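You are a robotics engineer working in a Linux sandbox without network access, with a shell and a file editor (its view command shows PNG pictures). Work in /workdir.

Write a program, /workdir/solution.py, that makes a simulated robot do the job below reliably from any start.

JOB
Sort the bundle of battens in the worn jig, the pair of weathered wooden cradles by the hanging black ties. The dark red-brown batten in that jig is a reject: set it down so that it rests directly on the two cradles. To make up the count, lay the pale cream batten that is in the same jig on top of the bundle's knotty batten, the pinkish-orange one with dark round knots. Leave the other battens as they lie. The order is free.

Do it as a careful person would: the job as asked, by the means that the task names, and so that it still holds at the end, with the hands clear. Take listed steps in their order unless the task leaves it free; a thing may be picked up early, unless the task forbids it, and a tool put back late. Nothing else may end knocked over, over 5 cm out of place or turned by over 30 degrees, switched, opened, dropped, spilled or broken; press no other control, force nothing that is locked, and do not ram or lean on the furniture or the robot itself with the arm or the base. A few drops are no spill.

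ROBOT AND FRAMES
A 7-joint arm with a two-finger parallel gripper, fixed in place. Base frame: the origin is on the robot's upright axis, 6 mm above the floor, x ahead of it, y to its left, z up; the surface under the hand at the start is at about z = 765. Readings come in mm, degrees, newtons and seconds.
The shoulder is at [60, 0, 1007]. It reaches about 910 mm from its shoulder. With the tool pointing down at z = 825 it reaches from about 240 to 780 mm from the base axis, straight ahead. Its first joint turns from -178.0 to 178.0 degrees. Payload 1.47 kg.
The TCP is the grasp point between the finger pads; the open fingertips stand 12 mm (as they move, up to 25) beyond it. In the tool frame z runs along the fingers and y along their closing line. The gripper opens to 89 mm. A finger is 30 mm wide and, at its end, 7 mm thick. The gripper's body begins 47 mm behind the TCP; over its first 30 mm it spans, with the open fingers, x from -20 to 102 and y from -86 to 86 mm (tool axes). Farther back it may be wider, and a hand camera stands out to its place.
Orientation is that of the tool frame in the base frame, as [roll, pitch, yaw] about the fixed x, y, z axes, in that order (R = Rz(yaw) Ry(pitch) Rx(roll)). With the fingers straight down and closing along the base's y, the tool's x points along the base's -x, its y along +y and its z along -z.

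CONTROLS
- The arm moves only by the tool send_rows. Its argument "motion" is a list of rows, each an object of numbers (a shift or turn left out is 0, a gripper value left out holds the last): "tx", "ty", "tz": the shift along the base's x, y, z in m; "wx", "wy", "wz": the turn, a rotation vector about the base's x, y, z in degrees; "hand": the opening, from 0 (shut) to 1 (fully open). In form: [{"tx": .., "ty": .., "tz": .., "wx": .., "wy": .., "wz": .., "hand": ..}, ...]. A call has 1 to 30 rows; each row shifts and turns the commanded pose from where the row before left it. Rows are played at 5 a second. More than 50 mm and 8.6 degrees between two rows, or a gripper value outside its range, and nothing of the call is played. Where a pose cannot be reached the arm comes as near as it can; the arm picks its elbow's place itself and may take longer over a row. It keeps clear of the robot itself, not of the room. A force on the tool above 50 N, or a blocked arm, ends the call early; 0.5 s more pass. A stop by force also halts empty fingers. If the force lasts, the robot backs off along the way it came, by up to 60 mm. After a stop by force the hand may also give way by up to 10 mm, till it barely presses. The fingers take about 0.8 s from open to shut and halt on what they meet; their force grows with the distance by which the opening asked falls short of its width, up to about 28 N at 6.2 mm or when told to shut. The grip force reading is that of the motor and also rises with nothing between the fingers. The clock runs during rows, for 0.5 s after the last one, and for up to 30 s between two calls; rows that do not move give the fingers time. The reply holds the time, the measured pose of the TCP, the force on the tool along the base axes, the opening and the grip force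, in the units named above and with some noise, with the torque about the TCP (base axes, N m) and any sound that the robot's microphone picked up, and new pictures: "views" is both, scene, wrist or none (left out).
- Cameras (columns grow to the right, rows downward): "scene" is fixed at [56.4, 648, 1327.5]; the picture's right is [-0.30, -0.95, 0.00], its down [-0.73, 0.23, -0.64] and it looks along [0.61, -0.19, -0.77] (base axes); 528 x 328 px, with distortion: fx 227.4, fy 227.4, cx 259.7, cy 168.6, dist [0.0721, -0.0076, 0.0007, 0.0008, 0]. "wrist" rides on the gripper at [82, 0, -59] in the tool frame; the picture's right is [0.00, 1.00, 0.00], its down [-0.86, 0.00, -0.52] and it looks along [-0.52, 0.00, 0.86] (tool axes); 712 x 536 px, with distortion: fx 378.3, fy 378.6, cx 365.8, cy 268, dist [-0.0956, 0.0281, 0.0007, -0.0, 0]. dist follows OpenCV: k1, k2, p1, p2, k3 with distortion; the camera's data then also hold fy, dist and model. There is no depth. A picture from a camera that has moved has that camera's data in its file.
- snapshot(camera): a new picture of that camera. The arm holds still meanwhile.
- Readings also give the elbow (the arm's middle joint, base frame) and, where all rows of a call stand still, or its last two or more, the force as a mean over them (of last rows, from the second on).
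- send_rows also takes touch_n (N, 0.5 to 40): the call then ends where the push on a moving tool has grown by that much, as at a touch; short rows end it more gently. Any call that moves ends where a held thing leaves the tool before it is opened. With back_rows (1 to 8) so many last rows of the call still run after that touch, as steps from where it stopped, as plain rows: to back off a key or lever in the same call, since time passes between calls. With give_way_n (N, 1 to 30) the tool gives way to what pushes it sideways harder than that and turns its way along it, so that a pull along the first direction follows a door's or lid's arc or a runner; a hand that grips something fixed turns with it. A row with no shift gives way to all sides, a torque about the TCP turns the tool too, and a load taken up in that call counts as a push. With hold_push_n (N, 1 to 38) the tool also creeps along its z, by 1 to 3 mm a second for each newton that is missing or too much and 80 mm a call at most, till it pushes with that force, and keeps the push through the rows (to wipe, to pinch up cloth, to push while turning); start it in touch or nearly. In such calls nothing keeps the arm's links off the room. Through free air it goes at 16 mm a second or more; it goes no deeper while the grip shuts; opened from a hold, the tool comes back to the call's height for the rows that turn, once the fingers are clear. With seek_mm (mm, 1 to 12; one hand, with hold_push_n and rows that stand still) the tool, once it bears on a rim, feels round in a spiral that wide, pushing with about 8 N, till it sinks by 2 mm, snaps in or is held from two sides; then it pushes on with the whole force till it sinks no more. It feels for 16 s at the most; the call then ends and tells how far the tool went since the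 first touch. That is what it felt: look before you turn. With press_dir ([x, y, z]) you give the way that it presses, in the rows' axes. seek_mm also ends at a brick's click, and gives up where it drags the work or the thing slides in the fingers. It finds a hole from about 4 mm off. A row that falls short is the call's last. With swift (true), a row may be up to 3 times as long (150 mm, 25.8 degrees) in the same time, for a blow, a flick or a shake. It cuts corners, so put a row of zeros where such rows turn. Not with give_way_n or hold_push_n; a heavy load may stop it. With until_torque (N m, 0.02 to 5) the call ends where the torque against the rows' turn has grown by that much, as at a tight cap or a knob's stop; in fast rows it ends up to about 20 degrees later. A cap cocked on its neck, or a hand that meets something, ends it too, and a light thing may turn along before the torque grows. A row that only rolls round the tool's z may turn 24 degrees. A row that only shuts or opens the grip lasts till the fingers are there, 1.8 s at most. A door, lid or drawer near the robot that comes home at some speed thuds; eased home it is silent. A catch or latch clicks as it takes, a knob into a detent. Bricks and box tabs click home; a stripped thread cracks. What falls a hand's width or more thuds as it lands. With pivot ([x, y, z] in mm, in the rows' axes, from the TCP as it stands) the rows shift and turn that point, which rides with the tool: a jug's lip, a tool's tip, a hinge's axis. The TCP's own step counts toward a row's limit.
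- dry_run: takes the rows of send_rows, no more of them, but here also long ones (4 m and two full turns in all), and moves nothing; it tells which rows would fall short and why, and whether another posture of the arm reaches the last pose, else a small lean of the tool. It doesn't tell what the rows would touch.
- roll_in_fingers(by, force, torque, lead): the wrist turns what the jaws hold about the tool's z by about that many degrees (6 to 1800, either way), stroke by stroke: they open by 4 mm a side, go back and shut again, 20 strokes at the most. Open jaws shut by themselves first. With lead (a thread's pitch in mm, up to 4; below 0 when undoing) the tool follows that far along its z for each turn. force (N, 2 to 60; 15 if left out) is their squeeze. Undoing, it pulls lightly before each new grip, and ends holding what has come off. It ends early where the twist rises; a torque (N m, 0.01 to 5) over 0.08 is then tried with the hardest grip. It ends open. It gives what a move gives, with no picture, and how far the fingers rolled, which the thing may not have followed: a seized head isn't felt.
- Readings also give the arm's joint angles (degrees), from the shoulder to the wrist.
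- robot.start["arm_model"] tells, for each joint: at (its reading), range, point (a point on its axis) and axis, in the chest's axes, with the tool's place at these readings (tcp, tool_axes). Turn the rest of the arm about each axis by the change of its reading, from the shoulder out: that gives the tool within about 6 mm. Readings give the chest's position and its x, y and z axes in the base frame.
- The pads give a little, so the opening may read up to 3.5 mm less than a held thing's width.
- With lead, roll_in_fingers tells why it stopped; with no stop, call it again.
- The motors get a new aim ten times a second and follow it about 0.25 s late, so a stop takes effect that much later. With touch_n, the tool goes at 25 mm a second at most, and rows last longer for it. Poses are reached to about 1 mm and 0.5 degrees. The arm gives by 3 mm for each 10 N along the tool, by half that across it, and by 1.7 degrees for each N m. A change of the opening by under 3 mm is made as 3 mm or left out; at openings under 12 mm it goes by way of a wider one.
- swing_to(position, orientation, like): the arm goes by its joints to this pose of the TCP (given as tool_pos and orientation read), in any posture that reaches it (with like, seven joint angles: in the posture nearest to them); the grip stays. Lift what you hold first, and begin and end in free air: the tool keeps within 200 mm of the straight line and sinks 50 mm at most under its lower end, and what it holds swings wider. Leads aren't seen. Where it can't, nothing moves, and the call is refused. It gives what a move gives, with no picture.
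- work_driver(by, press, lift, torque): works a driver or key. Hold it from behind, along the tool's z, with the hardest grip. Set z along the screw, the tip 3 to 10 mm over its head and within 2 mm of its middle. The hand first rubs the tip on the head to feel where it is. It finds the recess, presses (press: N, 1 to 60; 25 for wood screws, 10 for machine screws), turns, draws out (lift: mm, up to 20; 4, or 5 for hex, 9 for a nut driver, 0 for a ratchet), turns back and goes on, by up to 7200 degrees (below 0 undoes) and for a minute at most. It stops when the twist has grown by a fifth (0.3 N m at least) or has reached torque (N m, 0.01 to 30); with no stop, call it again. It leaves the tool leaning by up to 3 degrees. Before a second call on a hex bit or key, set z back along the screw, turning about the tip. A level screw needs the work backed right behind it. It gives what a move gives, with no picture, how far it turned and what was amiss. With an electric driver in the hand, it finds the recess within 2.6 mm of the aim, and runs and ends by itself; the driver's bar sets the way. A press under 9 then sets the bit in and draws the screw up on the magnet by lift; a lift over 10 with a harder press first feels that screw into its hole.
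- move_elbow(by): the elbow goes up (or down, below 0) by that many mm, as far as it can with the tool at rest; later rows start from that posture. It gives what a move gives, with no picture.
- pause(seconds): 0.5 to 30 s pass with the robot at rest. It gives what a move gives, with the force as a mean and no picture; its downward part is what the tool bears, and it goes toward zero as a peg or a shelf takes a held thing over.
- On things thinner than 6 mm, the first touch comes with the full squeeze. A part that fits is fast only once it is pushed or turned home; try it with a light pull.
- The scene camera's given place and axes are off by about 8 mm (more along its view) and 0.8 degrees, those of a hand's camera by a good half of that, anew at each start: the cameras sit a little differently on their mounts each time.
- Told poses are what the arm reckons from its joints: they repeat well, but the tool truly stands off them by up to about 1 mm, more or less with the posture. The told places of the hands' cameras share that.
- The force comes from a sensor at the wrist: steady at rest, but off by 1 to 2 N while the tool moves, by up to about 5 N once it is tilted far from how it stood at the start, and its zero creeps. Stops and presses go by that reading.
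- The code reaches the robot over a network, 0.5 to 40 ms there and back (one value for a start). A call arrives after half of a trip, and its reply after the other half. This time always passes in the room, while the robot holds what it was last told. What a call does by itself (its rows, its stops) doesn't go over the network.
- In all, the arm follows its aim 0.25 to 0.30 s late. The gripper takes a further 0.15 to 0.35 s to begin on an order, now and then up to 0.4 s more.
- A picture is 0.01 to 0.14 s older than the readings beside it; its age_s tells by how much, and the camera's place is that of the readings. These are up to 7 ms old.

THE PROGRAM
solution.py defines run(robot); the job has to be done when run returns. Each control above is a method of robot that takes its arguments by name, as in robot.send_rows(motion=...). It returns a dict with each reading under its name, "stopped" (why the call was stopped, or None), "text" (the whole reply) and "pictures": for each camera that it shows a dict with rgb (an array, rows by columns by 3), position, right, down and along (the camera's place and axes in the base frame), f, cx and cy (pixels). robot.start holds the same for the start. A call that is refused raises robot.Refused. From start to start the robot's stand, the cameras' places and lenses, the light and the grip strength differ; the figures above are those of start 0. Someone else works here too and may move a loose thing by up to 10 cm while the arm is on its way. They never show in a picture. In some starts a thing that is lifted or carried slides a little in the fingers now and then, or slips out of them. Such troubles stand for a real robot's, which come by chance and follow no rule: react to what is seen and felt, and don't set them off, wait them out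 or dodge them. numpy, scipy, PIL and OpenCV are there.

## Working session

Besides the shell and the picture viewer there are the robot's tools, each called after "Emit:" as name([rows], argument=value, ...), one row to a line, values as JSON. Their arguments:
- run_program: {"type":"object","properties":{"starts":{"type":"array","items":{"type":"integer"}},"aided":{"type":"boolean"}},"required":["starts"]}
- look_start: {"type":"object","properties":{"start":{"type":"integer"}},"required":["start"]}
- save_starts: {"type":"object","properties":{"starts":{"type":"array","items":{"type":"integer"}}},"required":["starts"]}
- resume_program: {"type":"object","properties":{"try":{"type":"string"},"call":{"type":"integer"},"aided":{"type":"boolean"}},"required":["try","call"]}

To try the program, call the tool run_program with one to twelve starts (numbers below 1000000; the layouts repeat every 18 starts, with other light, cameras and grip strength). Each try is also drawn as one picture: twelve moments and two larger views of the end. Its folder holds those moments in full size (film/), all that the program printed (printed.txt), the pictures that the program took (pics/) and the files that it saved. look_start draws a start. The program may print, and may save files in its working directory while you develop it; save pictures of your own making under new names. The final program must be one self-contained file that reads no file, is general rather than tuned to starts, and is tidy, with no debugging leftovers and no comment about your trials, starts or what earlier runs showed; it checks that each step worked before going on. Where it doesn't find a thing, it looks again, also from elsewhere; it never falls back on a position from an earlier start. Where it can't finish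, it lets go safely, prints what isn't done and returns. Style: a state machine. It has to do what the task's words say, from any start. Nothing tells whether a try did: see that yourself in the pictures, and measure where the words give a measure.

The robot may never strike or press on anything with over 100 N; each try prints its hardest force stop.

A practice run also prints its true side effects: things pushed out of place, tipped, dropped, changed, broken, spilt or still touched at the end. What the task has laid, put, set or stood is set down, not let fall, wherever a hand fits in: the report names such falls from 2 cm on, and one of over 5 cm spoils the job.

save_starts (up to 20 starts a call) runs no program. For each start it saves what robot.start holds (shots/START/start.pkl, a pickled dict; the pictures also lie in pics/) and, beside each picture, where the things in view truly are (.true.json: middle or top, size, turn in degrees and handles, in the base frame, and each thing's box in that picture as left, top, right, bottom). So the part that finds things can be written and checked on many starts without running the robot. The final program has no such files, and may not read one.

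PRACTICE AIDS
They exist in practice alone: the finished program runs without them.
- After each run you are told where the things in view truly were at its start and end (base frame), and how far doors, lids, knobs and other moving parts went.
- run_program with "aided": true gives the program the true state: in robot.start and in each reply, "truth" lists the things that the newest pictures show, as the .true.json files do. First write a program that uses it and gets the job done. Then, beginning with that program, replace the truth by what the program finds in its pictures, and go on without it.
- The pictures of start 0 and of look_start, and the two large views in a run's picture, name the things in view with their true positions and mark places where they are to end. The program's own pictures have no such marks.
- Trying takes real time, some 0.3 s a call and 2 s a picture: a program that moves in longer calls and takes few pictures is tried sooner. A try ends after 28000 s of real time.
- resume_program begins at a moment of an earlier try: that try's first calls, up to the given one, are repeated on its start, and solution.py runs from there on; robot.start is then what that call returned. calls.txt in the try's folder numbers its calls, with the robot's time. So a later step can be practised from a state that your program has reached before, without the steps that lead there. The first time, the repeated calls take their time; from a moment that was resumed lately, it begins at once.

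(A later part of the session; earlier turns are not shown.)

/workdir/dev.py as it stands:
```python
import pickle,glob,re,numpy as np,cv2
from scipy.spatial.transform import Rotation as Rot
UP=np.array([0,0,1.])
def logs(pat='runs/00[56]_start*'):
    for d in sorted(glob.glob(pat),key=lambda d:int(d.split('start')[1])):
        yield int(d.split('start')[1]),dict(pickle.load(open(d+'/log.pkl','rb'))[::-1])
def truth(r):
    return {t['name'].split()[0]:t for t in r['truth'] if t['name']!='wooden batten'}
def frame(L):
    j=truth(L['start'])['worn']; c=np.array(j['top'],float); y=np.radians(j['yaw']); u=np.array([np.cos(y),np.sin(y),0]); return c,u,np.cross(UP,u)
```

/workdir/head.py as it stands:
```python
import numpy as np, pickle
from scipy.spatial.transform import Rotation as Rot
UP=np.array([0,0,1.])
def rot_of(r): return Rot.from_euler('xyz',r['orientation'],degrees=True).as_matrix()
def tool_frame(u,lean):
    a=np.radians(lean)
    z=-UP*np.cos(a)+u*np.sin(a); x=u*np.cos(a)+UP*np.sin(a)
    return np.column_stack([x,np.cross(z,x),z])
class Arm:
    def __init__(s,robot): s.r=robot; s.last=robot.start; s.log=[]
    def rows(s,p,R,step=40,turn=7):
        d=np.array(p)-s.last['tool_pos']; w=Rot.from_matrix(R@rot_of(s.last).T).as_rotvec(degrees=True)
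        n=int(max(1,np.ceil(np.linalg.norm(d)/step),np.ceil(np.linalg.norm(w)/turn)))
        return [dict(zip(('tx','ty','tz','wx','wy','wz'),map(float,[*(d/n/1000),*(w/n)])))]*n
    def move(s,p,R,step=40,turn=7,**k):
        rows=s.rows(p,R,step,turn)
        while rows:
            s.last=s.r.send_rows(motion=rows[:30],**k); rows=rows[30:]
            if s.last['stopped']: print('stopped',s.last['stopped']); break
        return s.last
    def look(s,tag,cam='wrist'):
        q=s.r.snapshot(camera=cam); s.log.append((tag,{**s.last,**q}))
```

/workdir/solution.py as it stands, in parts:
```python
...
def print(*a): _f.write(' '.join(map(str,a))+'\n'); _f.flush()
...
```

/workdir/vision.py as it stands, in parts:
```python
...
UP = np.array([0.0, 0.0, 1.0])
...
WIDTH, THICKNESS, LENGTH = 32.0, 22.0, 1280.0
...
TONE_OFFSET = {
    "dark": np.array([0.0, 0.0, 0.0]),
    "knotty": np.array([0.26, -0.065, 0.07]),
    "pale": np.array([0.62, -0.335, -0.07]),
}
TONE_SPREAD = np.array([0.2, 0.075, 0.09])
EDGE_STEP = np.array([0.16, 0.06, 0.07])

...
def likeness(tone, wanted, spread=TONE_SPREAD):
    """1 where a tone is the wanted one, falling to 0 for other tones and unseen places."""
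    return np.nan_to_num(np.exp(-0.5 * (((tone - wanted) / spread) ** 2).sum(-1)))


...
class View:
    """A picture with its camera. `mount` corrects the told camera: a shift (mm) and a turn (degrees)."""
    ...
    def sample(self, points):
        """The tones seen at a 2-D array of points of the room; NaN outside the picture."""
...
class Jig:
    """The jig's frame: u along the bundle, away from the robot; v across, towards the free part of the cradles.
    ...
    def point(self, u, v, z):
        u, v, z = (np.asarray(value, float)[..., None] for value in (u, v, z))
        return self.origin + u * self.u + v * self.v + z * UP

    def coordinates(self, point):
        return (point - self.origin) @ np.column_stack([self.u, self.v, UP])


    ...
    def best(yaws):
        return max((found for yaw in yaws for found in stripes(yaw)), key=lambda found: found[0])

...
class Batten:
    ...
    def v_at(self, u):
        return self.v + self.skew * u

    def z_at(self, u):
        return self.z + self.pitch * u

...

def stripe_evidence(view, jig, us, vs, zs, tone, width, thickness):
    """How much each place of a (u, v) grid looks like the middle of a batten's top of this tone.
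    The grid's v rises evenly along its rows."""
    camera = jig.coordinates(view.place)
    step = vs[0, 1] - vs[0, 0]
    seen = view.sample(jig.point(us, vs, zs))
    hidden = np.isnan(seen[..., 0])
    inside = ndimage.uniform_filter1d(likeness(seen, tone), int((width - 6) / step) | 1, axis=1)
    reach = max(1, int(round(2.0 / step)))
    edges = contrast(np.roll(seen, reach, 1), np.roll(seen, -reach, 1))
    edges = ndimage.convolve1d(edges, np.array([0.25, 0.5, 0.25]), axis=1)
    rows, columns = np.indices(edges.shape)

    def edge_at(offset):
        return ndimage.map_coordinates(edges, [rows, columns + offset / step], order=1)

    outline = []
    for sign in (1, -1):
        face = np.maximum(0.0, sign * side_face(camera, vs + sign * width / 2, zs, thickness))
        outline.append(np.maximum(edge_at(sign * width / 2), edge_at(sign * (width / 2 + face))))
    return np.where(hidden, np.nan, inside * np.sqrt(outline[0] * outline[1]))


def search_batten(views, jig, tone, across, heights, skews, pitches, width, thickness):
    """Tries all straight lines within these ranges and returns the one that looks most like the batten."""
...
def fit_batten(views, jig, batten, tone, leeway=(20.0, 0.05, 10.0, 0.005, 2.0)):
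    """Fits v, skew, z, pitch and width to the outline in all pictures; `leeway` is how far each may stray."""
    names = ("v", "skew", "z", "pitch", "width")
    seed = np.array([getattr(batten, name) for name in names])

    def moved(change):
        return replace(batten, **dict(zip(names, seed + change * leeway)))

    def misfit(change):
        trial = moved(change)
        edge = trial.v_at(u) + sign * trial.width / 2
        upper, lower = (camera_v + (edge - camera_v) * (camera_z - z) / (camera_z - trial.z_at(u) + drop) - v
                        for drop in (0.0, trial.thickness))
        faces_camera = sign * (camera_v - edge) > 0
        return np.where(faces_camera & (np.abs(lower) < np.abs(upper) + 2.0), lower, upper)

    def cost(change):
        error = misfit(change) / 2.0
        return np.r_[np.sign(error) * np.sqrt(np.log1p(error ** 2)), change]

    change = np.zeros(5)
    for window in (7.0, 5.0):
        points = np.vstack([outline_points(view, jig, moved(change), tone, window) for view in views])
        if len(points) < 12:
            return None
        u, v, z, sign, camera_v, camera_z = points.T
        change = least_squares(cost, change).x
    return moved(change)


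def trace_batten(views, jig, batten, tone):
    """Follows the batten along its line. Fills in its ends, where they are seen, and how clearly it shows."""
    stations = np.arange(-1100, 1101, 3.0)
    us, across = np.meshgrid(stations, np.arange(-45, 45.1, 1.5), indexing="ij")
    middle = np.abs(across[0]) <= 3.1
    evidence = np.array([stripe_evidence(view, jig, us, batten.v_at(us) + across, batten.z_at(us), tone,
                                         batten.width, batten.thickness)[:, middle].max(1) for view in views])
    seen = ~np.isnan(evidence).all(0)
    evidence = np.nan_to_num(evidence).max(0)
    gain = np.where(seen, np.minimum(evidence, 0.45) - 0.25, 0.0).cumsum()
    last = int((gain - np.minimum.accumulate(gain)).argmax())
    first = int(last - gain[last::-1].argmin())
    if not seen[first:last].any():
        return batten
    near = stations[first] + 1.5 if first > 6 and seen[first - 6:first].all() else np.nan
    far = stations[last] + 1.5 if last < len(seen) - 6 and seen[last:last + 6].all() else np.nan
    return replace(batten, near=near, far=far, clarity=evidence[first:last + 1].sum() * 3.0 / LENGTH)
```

View /workdir/dbg/r.png

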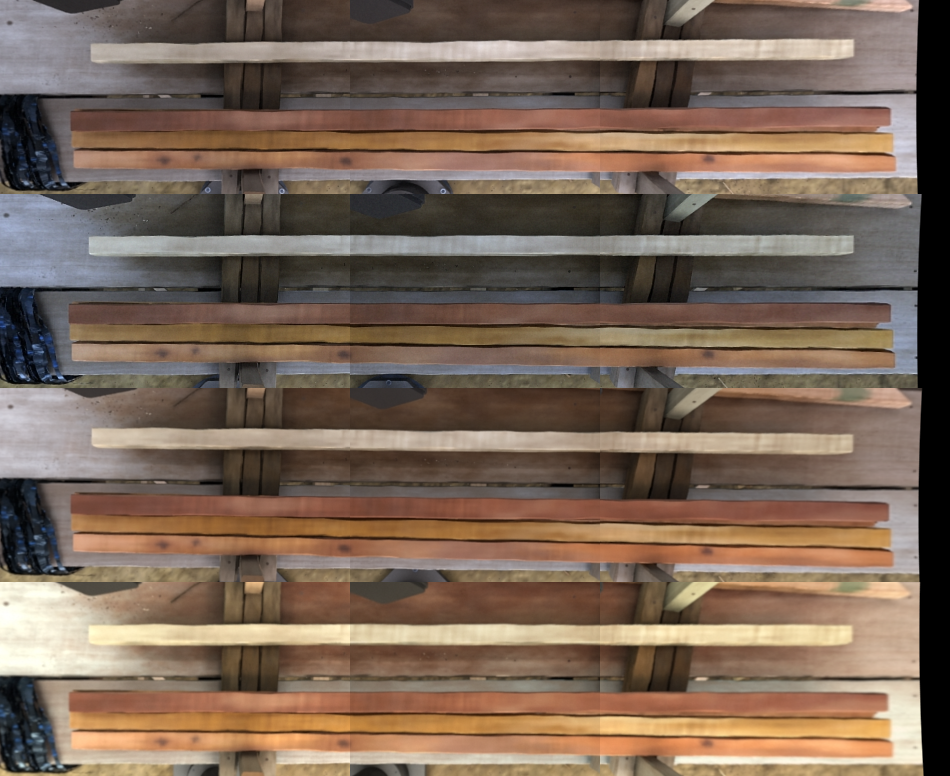

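View /workdir/dbg/s.png

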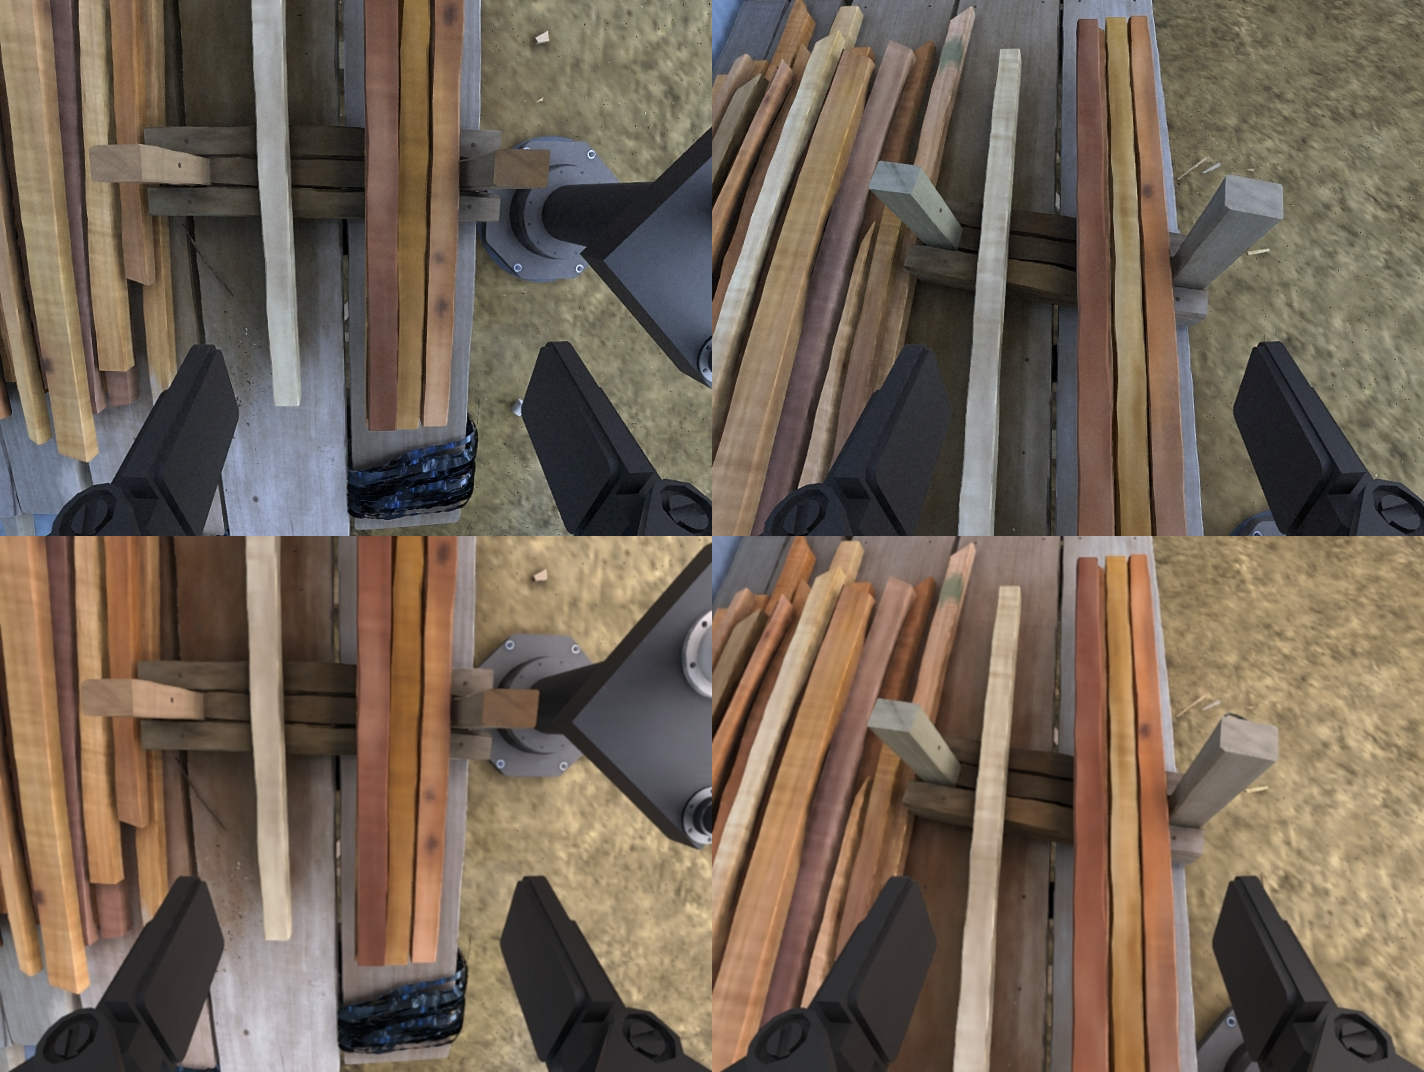

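```bash
cd /workdir && python - <<'EOF'
s=open('vision.py').read()
s=s.replace('''def stripe_evidence(view, jig, us, vs, zs, tone, width, thickness):''','''def stripe_evidence(view, jig, us, vs, zs, tone, width, thickness, spread=TONE_SPREAD):''')
s=s.replace('likeness(seen, tone), int((width - 6)','likeness(seen, tone, spread), int((width - 6)')
i=s.index('def trace_batten')
s=s[:i]+'''def trace_batten(views, jig, batten, tone):
    """Follows the batten along its line. Fills in its ends, where they are seen, and how clearly it shows."""
    step = 3.0
    stations = np.arange(-1200, 1201, step)
    us, across = np.meshgrid(stations, np.arange(-45, 45.1, 1.5), indexing="ij")
    vs, zs = batten.v_at(us) + across, batten.z_at(us)
    middle = np.abs(across[0]) <= 3.1
    evidence = np.array([stripe_evidence(view, jig, us, vs, zs, tone, batten.width, batten.thickness,
                                         2 * TONE_SPREAD)[:, middle].max(1) for view in views])
    seen = ~np.isnan(evidence).all(0)
    evidence = np.nan_to_num(evidence)
    gain = np.where(seen, np.minimum(evidence.max(0), 0.5) - 0.3, 0.0).cumsum()
    last = int((gain - np.minimum.accumulate(gain)).argmax())
    first = int(last - gain[last::-1].argmin())
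    if last - first < 40:
        return batten

    def end_near(index, outward):
        """The sharpest change of tone close to where the stripe fades, in the picture that shows it best."""
        around = np.arange(index - 16, index + 17)
        if around[0] < 0 or around[-1] >= len(stations) or not seen[index + outward * np.arange(6)].all():
            return np.nan
        view = views[int(evidence[:, index - outward * np.arange(20)].sum(1).argmax())]
        tones = view.sample(jig.point(us[around][:, middle], vs[around][:, middle], zs[around][:, middle])).mean(1)
        change = np.nan_to_num(np.linalg.norm((tones[4:] - tones[:-4]) / EDGE_STEP, axis=1))
        return stations[around[2:-2]][(change * np.hanning(len(change))).argmax()]

    return replace(batten, near=end_near(first, -1), far=end_near(last, 1),
                   clarity=evidence.max(0)[first:last + 1].sum() * step / LENGTH)
'''
old=s[s.index('    def misfit(change):'):s.index('    change = np.zeros(5)')]
new='''    def cost(change):
        trial = moved(change)
        edge = trial.v_at(u) + sign * trial.width / 2
        upper, lower = (camera_v + (edge - camera_v) * (camera_z - z) / (camera_z - trial.z_at(u) + drop) - v
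                        for drop in (0.0, trial.thickness))
        # Where a side face shows, the outline that was found may be its upper or its lower edge, or between them.
        face = np.maximum(0.0, sign * (lower - upper))
        error = (upper + sign * face / 2) / (2.0 + FACE_DOUBT * face)
        return np.r_[np.sign(error) * np.sqrt(np.log1p(error ** 2)), change]

'''
s=s.replace(old,new).replace('EDGE_STEP = np','FACE_DOUBT = 1.5\nEDGE_STEP = np',1)
open('vision.py','w').write(s)
EOF
cat > t4.py <<'EOF'
from dev import *
import vision
from vision import *
import time,sys
np.set_printoptions(precision=1,suppress=True,linewidth=200)
cal=pickle.load(open('cal.pkl','rb'))
E={}
for s,L in logs():
    c,u,v=frame(L); m=np.r_[cal[s][0],cal[s][1]]
    V={k:View(L[k]['pictures']['wrist'],m) for k in('mid','near','far','spin','side','mid_dark','far_end','near_end')}
    j=Jig(c-86*v+44*UP,u,v,None)
    U,W=np.meshgrid(np.arange(-200,200,5.),np.arange(30,42,2.),indexing='ij'); j.tone=np.nanmedian(V['mid'].sample(j.point(U,W,22)).reshape(-1,3),0)
    for nm,ac,tag in(('knotty',(-60,-10),'mid'),('dark',(-90,260),'mid'),('pale',(-90,260),'mid'),('dark',(-90,260),'near_end'),('pale',(-90,260),'near_end')):
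        vs=[V[k] for k in(('mid','near','far','spin','side') if tag=='mid' else ('mid_dark','far_end','near_end'))]
        tone=j.tone+TONE_OFFSET[nm]
        t=truth(L[tag])[nm]; q=j.coordinates(np.array(t['centre'])+UP*11)
        b=search_batten(vs,j,tone,ac,(-50,60) if tag=='mid' else (q[2],q[2]),np.arange(-.08,.081,.005),(0,),32,22); b0=b
        b=fit_batten(vs,j,b,tone,*([] if tag=='mid' else [(20,.05,.1,.0001,2)])); b=trace_batten(vs,j,b,tone)
        E.setdefault((nm,tag),[]).append([b.v_at(q[0])-q[1],b.z_at(q[0])-q[2],b0.z-q[2],b.near-q[0]+t['size'][0]/2,b.far-q[0]-t['size'][0]/2,b.skew*630,b.pitch*630,b.width,b.clarity*100])
for k,a in E.items():
    print(k)
    for n,r in zip('dv dz dz0 near far skew pitch w clar'.split(),np.array(a).T): print('  %5s'%n,' '.join('%5.1f'%x for x in r))
EOF
python t4.py
```

```text
('knotty', 'mid')
     dv   0.8  -0.3   1.2  -1.4   0.9   1.4   0.9   0.4   0.8  -0.0   0.6  -0.3   1.0   1.3  -0.7   0.1  -0.2   0.5
     dz  -1.1   0.7   0.9   2.4   0.4   0.6  -0.8   0.4   0.6   2.1  -1.2   0.4  -0.1  -0.9  -0.8   0.8  -1.2   1.2
    dz0  -6.0  -2.0  -6.0  -6.0  -6.0  -6.0 -10.0  -6.0  -2.0  -2.0  -6.0  -6.0  -6.0  -9.0 -10.0  -6.0  -6.0  -5.0
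   near -19.2 -21.4 -21.7 -20.8 -20.0 -22.4 -22.6   0.1 -20.9 -24.9 -21.3 -13.3 -25.2 -25.4 -18.5 -24.4 -23.0 -21.7
    far   1.8  -3.4   2.3  -2.8  -2.0   4.6  -1.6  -2.9   3.1  -6.9  -0.3  -1.3  -1.2  -1.4  -0.5  -0.4   1.0  -0.7
   skew  -5.9 -11.8  -6.7 -11.9  -2.7  -6.3  -1.1 -11.5 -11.7  -6.2  -8.7  -6.4  -7.1  -2.1  -4.7  -8.1  -0.5  -8.5
  pitch  -2.9  -0.8   0.4   0.7   0.6  -2.6  -0.6   0.4  -0.6  -0.1  -0.8  -1.2  -0.6   0.9  -1.9  -0.4   0.2  -1.5
      w  26.6  26.8  26.8  27.2  27.1  27.2  26.9  26.7  27.1  26.3  26.9  27.0  27.1  27.2  26.9  27.0  27.1  26.8
   clar  79.4  79.8  80.3  82.4  79.6  81.9  81.2  79.9  81.6  79.4  80.2  82.7  81.9  81.8  82.7  81.5  82.0  82.8
('dark', 'mid')
     dv  -1.1  -1.5  -0.1  -1.6  -0.4  -0.2  -0.6  -1.4   0.7  -1.6  -1.3  -1.0   0.1   0.4  -1.6  -0.6  -1.5   0.3
     dz  -1.4  -0.5   0.8   1.0  -0.5  -0.0  -1.7  -0.5   0.7   1.9  -1.9  -0.8  -1.1  -0.8  -2.8  -0.4  -2.6  -0.8
    dz0  -4.0   0.0   0.0   0.0  -4.0  -4.0  -4.0   0.0   0.0   0.0  -4.0   0.0  -4.0  -3.0  -4.0   0.0  -8.0   1.0
   near  -0.5   1.5   0.3   1.5   0.2  -3.2   0.3   1.1   0.9   0.2   0.6   0.5   0.2  -2.7  -1.9  -2.0   0.2   0.5
    far   1.5   0.5   5.3   0.5   2.2   4.8  -3.7   0.1   2.9  -3.8  -0.4   2.5  -0.8  -0.7   0.1  -0.0   2.2  -0.5
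   skew   0.3  -5.8  -0.9  -6.2   3.0   0.2   4.6  -6.0  -5.7  -0.4  -2.8  -0.3  -1.4   3.3   1.4  -2.9   5.5  -2.2
  pitch  -1.8  -1.5  -0.2  -0.4   0.0  -2.1   0.5  -0.2  -0.5  -1.8  -0.9  -3.3   0.4  -0.1  -0.5   1.2  -0.0  -1.8
      w  29.5  29.1  29.2  29.5  29.5  29.4  29.6  29.4  29.3  29.2  29.4  29.2  29.7  29.6  29.4  30.2  29.4  29.2
   clar  73.2  73.3  71.6  72.9  71.4  74.9  73.2  74.0  74.6  70.8  71.0  74.8  74.8  73.8  76.0  74.2  73.5  73.2
('pale', 'mid')
     dv  -0.3  -0.0   1.0  -0.8   0.7   0.6  -0.2  -0.8   1.6  -1.5  -0.7   0.3   0.8   0.7  -0.2   0.6   0.4  -0.2
     dz  -2.2  -0.4  -0.0   0.4  -1.1   0.3  -1.8  -1.3   0.4   1.5  -2.7  -2.1  -1.1  -2.2  -4.1  -0.7  -4.4  -0.8
    dz0   0.0   0.0   0.0   0.0   0.0   0.0  -4.0   0.0   4.0   0.0  -4.0  -4.0   0.0   1.0  -4.0   0.0  -4.0  -3.0
   near   2.3   2.1   2.2   2.7   2.7  -0.5  -0.4   1.8   1.6   2.2   2.5  -0.9   1.5  -0.1   0.2  -0.7   0.4  -0.5
    far   6.3   0.1   6.2   3.7   3.7   3.5   0.6   2.8   2.6   0.2   3.5   3.1   2.5   0.9   1.2   3.3   4.4   0.5
   skew   1.9  -5.4   0.3  -5.3   3.9   1.3   5.6  -5.2  -5.4   0.1  -1.5   0.5   0.0   4.4   2.3  -1.0   6.4  -1.5
  pitch  -3.3  -1.5  -0.4  -1.5  -1.2  -2.6  -1.5  -0.8  -0.2  -2.2  -2.2  -2.6  -1.9  -2.1  -2.1  -1.9  -1.2  -1.2
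      w  28.8  29.0  28.6  29.2  28.9  28.9  28.5  28.8  29.0  28.7  28.9  28.9  29.0  29.0  28.8  29.1  29.0  28.4
   clar  72.1  74.5  80.3  83.2  77.7  76.9  77.3  78.6  78.8  79.5  74.7  82.1  76.9  77.9  82.9  79.3  78.2  81.9
('dark', 'near_end')
     dv   0.2  -0.4   2.3  -0.2   1.3   0.9  -0.0  -0.6   2.1  -1.1  -1.1   0.3   0.9   0.3  -1.6   1.7  -0.7   0.5
     dz  -0.0  -0.0  -0.0  -0.0  -0.0  -0.0  -0.0  -0.0  -0.0  -0.0  -0.0  -0.0  -0.0  -0.0  -0.0  -0.0  -0.0  -0.0
    dz0   0.0   0.0   0.0   0.0   0.0   0.0   0.0   0.0   0.0   0.0   0.0   0.0   0.0   0.0   0.0   0.0   0.0   0.0
   near   1.3   1.1   1.4  -0.3   1.0   0.5  -0.3   3.4   0.2  -2.1   4.3   0.1   2.9   0.7   0.4  -0.8   1.0  -0.2
    far  -2.7   0.1   3.4   1.7   3.0  -0.5  -4.3  -0.6   5.2  -3.1  -2.7  -3.9  -1.1  -0.3  -3.6   1.2   0.0  -1.2
   skew   2.3   2.6   0.2  -2.9   2.5   0.7   0.9  -0.1  -2.2   4.1  -1.0  -1.1   1.7   2.0   0.4  -0.3   0.3   0.3
  pitch   0.0   0.0   0.0   0.0   0.0   0.0  -0.0   0.0   0.0   0.0   0.0   0.0   0.0   0.0   0.0   0.0  -0.0   0.0
      w  27.4  27.6  27.5  27.5  27.6  27.7  27.1  27.8  27.6  27.9  27.2  27.6  27.5  27.8  27.2  27.4  27.5  27.5
   clar  73.4  66.8  72.9  74.1  69.6  78.3  74.6  74.1  78.5  69.8  72.7  74.0  75.4  73.1  75.9  75.0  71.6  74.8
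('pale', 'near_end')
     dv  -1.3  -2.2  -0.6  -2.5  -1.2  -0.3  -0.7  -0.5  -1.0  -2.3  -0.6  -1.2  -0.5  -1.4  -1.5  -0.5  -1.6  -0.7
     dz  -0.0  -0.0  -0.0  -0.0  -0.0  -0.0  -0.0  -0.0  -0.0  -0.0  -0.0  -0.0  -0.0  -0.0  -0.0  -0.0  -0.0  -0.0
    dz0   0.0   0.0   0.0   0.0   0.0   0.0   0.0   0.0   0.0   0.0   0.0   0.0   0.0   0.0   0.0   0.0   0.0   0.0
   near -19.7 -21.3  72.9 -18.3 -19.1 -22.2 -20.1 -19.9 -20.6 -24.4 117.8   nan -21.3 -22.2 -12.2 -20.5 -23.5 -24.5
    far   8.3  -2.3   4.9   0.7  11.9   8.8   4.9  -0.9  16.4   9.6   7.8   nan   9.7   8.8   6.8   1.5  10.5  15.5
   skew  -7.1  -5.1  -2.1  -6.4  -7.7 -10.7  -8.2  -7.1 -10.8  -5.2  -4.4  -8.8  -8.2  -4.3 -10.4  -5.5  -7.7  -9.1
  pitch   0.0  -0.0  -0.0  -0.0  -0.0  -0.0  -0.0  -0.0  -0.0   0.0   0.0   0.0   0.0  -0.0   0.0  -0.0  -0.0   0.0
      w  28.7  27.8  27.9  28.1  28.2  28.1  28.2  27.6  28.3  27.7  28.4  28.2  29.2  28.3  28.1  28.1  28.0  28.3
   clar  62.1  65.2  61.5  72.7  75.0  66.3  71.8  62.5  72.0  56.4  55.1  75.2  70.1  75.6  74.6  64.9  70.9  67.9
```

```bash
cd /workdir && python t2.py | cut -c1-150; cat > t5.py <<'EOF'
from dev import *
from head import tool_frame
def span(p,R):
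    d=np.array(p)-247*R[:,2]-[60,0,1007]; al=d@R[:,2]
    return np.hypot(np.sqrt(d@d-al*al)-76,al)
for s,L in logs():
    c,u,v=frame(L); T=truth(L['start']); b=np.array(T['pale']['centre'],float)
    sh=np.array([60,0,1007])-c
    def sp(lean,off):
        R=tool_frame(u,lean); g=b-off*u+UP*(-8+15*np.sin(np.radians(lean)))-25*R[:,2]
        return max(span(g,R),span(g+UP*90,R))
    print(s,c,T['worn']['size'],'shoulder uv',round(sh@u),round(sh@v),[round(sp(l,0)) for l in (0,10,20,25,30)], [round(sp(20,o)) for o in (20,50,100,150)], [round(sp(0,o)) for o in (100,200,250)])
EOF
python t5.py; grep -h -E "^(at grip|lift|up|across) " runs/005_start6/notes.txt runs/006_start12/notes.txt runs/006_start4/notes.txt | cut -c1-120; ls runs/005_start6
```

```text
('knot', 'near')   med [ 0.09 -0.   -0.2 ] p10 [-0.05 -0.05 -0.27] p90 [ 0.28  0.02 -0.13] start sd [0.07 0.01 0.03]
('knot', 'mid')    med [ 0.11 -0.   -0.25] p10 [-0.07 -0.04 -0.33] p90 [ 0.19  0.07 -0.17] start sd [0.02 0.01 0.03]
('knot', 'far')    med [ 0.16  0.06 -0.18] p10 [-0.01  0.01 -0.23] p90 [ 0.29  0.11 -0.14] start sd [0.05 0.01 0.02]
('knot', 'side')   med [ 0.09 -0.   -0.25] p10 [-0.09 -0.04 -0.33] p90 [ 0.22  0.07 -0.17] start sd [0.07 0.01 0.03]
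('knot', 'spin')   med [ 0.09 -0.01 -0.26] p10 [-0.59 -0.14 -0.39] p90 [ 0.21  0.07 -0.17] start sd [0.06 0.01 0.04]
('yel', 'near')    med [-0.13  0.02  0.01] p10 [-0.24 -0.01 -0.07] p90 [-0.    0.04  0.05] start sd [0.07 0.   0.01]
('yel', 'mid')     med [ 0. -0.  0.] p10 [-0.09 -0.11 -0.15] p90 [0.32 0.02 0.04] start sd [0. 0. 0.]
('yel', 'far')     med [ 0.23 -0.08 -0.07] p10 [ 0.11 -0.13 -0.17] p90 [ 0.36 -0.04 -0.03] start sd [0.05 0.01 0.02]
('yel', 'side')    med [ 0.01 -0.   -0.  ] p10 [-0.13 -0.11 -0.15] p90 [0.3  0.01 0.04] start sd [0.06 0.   0.  ]
('yel', 'spin')    med [ 0.01 -0.   -0.  ] p10 [-0.12 -0.11 -0.15] p90 [0.3  0.02 0.04] start sd [0.06 0.   0.  ]
('dark', 'near')   med [-0.16  0.05 -0.31] p10 [-0.34 -0.01 -0.36] p90 [ 0.06  0.08 -0.26] start sd [0.07 0.01 0.03]
('dark', 'mid')    med [-0.14  0.09 -0.27] p10 [-0.27  0.05 -0.31] p90 [-0.01  0.12 -0.24] start sd [0.02 0.01 0.03]
('dark', 'far')    med [-0.11  0.09 -0.3 ] p10 [-0.2   0.04 -0.36] p90 [-0.03  0.12 -0.25] start sd [0.05 0.01 0.03]
('dark', 'side')   med [-0.15  0.08 -0.27] p10 [-0.32  0.05 -0.32] p90 [-0.    0.12 -0.24] start sd [0.07 0.01 0.03]
('dark', 'spin')   med [-0.15  0.08 -0.27] p10 [-0.31  0.05 -0.32] p90 [-0.    0.11 -0.24] start sd [0.06 0.01 0.03]
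('pale', 'near')   med [ 0.42 -0.25 -0.34] p10 [ 0.31 -0.29 -0.44] p90 [ 0.54 -0.22 -0.29] start sd [0.07 0.02 0.06]
('pale', 'mid')    med [ 0.49 -0.25 -0.36] p10 [ 0.39 -0.29 -0.46] p90 [ 0.56 -0.22 -0.29] start sd [0.03 0.03 0.06]
('pale', 'far')    med [ 0.5  -0.24 -0.32] p10 [ 0.4  -0.27 -0.41] p90 [ 0.57 -0.21 -0.26] start sd [0.05 0.02 0.06]
('pale', 'side')   med [ 0.46 -0.25 -0.36] p10 [ 0.35 -0.29 -0.46] p90 [ 0.59 -0.22 -0.29] start sd [0.06 0.03 0.06]
('pale', 'spin')   med [ 0.47 -0.25 -0.36] p10 [ 0.35 -0.29 -0.46] p90 [ 0.57 -0.22 -0.3 ] start sd [0.06 0.03 0.06]
('pale2', 'near_end') med [ 0.44 -0.26 -0.35] p10 [ 0.3  -0.29 -0.45] p90 [ 0.6  -0.22 -0.29] start sd [0.05 0.02 0.06]
('pale2', 'mid_dark') med [ 0.59 -0.25 -0.36] p10 [ 0.46 -0.29 -0.47] p90 [ 0.72 -0.22 -0.29] start sd [0.06 0.02 0.07]
('pale2', 'far_end') med [ 0.58 -0.25 -0.33] p10 [ 0.4  -0.28 -0.43] p90 [ 0.67 -0.22 -0.27] start sd [0.06 0.02 0.06]
('dark2', 'near_end') med [-0.23  0.05 -0.3 ] p10 [-0.43  0.   -0.35] p90 [-0.04  0.09 -0.26] start sd [0.05 0.02 0.03]
('dark2', 'mid_dark') med [-0.21  0.09 -0.27] p10 [-0.35  0.06 -0.31] p90 [-0.08  0.12 -0.23] start sd [0.05 0.01 0.03]
('dark2', 'far_end') med [-0.21  0.09 -0.3 ] p10 [-0.3   0.04 -0.35] p90 [-0.12  0.13 -0.25] start sd [0.05 0.02 0.03]
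('third', 'near_end') med [ 0.02  0.   -0.09] p10 [-0.12 -0.04 -0.15] p90 [ 0.17  0.04 -0.06] start sd [0.06 0.01 0.01]
('third', 'mid_dark') med [ 0.09 -0.01 -0.2 ] p10 [-0.01 -0.04 -0.27] p90 [ 0.19  0.03 -0.12] start sd [0.05 0.01 0.03]
('third', 'far_end') med [ 0.12 -0.01 -0.21] p10 [ 0.03 -0.03 -0.26] p90 [ 0.19  0.01 -0.18] start sd [0.05 0.01 0.03]
('stain', 'mid_dark') med [-0.48 -0.12 -0.3 ] p10 [-0.82 -0.29 -0.49] p90 [-0.31 -0.02 -0.12] start sd [0.07 0.06 0.08]
('ref', '')        med [4.79 0.28 0.45] p10 [4.64 0.23 0.33] p90 [4.88 0.35 0.53] start sd [0.11 0.06 0.09]
1 [696.  56. 826.] [1360.0, 220.0] shoulder uv -357 -530 [645, 621, 598, 587, 577] [590, 580, 566, 556] [601, 570, 560]
2 [616.  96. 825.] [1360.0, 220.0] shoulder uv -372 -425 [569, 540, 513, 501, 489] [504, 492, 474, 460] [517, 479, 466]
3 [723. 136. 829.] [1360.0, 220.0] shoulder uv -363 -571 [683, 660, 638, 628, 618] [631, 621, 607, 597] [641, 610, 600]
4 [679. 144. 834.] [1360.0, 220.0] shoulder uv -390 -501 [642, 615, 590, 578, 566] [581, 569, 552, 539] [593, 556, 543]
5 [646. 112. 825.] [1360.0, 220.0] shoulder uv -318 -505 [605, 583, 562, 552, 543] [555, 546, 535, 527] [565, 539, 531]
6 [764. 147. 830.] [1360.0, 220.0] shoulder uv -394 -602 [723, 699, 677, 666, 656] [669, 659, 643, 631] [679, 646, 635]
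7 [625. 229. 834.] [1360.0, 220.0] shoulder uv -267 -548 [624, 605, 588, 581, 573] [584, 578, 571, 567] [592, 575, 572]
8 [651. 146. 834.] [1360.0, 220.0] shoulder uv -268 -547 [622, 604, 586, 578, 571] [582, 575, 568, 565] [590, 572, 569]
9 [565. 215. 820.] [1360.0, 220.0] shoulder uv -266 -480 [560, 540, 522, 513, 505] [516, 510, 502, 498] [526, 506, 503]
10 [ 468. -456.  834.] [1360.0, 220.0] shoulder uv -470 -392 [611, 576, 544, 528, 513] [532, 515, 489, 467] [547, 494, 472]
11 [697. 202. 825.] [1360.0, 220.0] shoulder uv -358 -564 [674, 650, 629, 619, 609] [622, 612, 598, 588] [631, 602, 592]
12 [693. 190. 839.] [1360.0, 220.0] shoulder uv -272 -602 [674, 656, 640, 633, 626] [636, 630, 623, 619] [644, 627, 623]
13 [667.  -8. 838.] [1360.0, 220.0] shoulder uv -388 -467 [615, 587, 560, 548, 536] [552, 539, 521, 507] [564, 526, 512]
14 [590. 120. 832.] [1360.0, 220.0] shoulder uv -282 -465 [557, 536, 516, 506, 497] [510, 502, 493, 488] [520, 498, 493]
15 [676. 177. 825.] [1360.0, 220.0] shoulder uv -260 -586 [650, 633, 618, 611, 604] [613, 608, 602, 599] [621, 605, 603]
16 [679.   4. 828.] [1360.0, 220.0] shoulder uv -386 -484 [624, 597, 571, 559, 548] [562, 550, 533, 519] [574, 537, 524]
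17 [621. 103. 834.] [1360.0, 220.0] shoulder uv -307 -481 [582, 560, 538, 528, 519] [532, 523, 512, 505] [542, 517, 510]
18 [624.  64. 825.] [1360.0, 220.0] shoulder uv -354 -444 [573, 547, 521, 510, 498] [513, 502, 486, 474] [525, 491, 479]
at grip t 29.1 uvz [-28.5  64.4  32.6] F [-1.07  0.14 -0.7 ] M [-0.029 -0.186 -0.01 ] 56.0 0.0 [35.0, 51.9, -15.3, 60.2,
lift t 32.3 uvz [-27.5  65.1  36.8] F [-1.01  0.21 -6.3 ] M [-0.034 -0.024 -0.02 ] 31.9 20.5 [34.5, 52.5, -15.1, 58.3, -
up t 35.3 uvz [-27.9  64.5 112.1] F [-0.94  0.29 -6.6 ] M [-0.04  -0.031 -0.03 ] 31.9 20.8 [34.2, 51.0, -15.5, 48.8, -7.
across t 40.2 uvz [ -28.9 -119.5  108.5] F [-1.17  0.49 -6.3 ] M [-0.064  0.003  0.01 ] 31.9 21.1 [39.8, 10.3, -20.1, 11
at grip t 62.3 uvz [ -0.5 -49.9  71.7] F [-0.01  0.14 -0.1 ] M [-0.014 -0.001  0.   ] 55.7 0.1 [23.3, 31.5, -11.2, 83.7,
lift t 66.5 uvz [ -0.1 -51.   79.6] F [-0.14 -0.01 -5.7 ] M [-0.013 -0.015  0.   ] 31.9 21.4 [23.4, 31.2, -11.4, 82.9, 6
up t 68.9 uvz [  0.4 -49.8 106.5] F [ 0.   0.  -5.6] M [-0.001  0.014  0.   ] 31.9 20.8 [23.0, 30.4, -11.3, 79.6, 6.3, 7
across t 71.8 uvz [  0.3  15.  105.3] F [-0.14 -0.01 -5.8 ] M [-0.007 -0.008  0.   ] 31.9 20.9 [22.4, 46.5, -10.0, 53.5,
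at grip t 30.2 uvz [ 0.2 65.1 28.3] F [-0.3  -0.11  0.1 ] M [ 0.011 -0.03   0.   ] 56.1 0.0 [15.4, 51.8, 1.9, 57.1, -1.7
lift t 33.6 uvz [-0.3 65.1 35.4] F [-0.13  0.16 -5.6 ] M [-0.022 -0.005  0.   ] 32.0 28.4 [15.2, 51.9, 2.1, 55.8, -1.3, 
up t 37.3 uvz [ -0.9  64.8 105.9] F [-0.19  0.23 -5.6 ] M [-0.023 -0.019  0.   ] 32.0 27.8 [15.7, 51.9, 1.8, 44.2, -1.4,
across t 42.2 uvz [  -0.7 -118.7  106.2] F [-0.33  0.25 -5.3 ] M [-0.039 -0.031  0.01 ] 32.0 27.9 [6.1, 15.7, -0.8, 101.
at grip t 64.5 uvz [ -1.3 -50.1  71.5] F [-0.2   0.09  0.2 ] M [-0.023 -0.019  0.   ] 55.8 0.0 [7.9, 27.4, 2.7, 90.4, -1
lift t 68.1 uvz [ -1.3 -49.4  79.5] F [ 0.09  0.2  -5.6 ] M [-0.034  0.011  0.   ] 32.0 27.7 [8.1, 27.0, 2.7, 89.6, -1.4
up t 70.4 uvz [ -1.5 -50.1 105.6] F [ 0.01  0.14 -5.4 ] M [-0.027  0.017  0.01 ] 32.0 27.9 [8.3, 25.4, 2.6, 87.7, -1.5, 
across t 73.4 uvz [  0.   15.1 105.7] F [ 0.08  0.06 -5.4 ] M [-0.005  0.022 -0.01 ] 32.0 28.0 [11.7, 37.8, 3.3, 68.2, -
calls.txt
film
film.png
log.pkl
pics
printed.txt
solution.pygrep: runs/005_start6/notes.txt: No such file or directory
```

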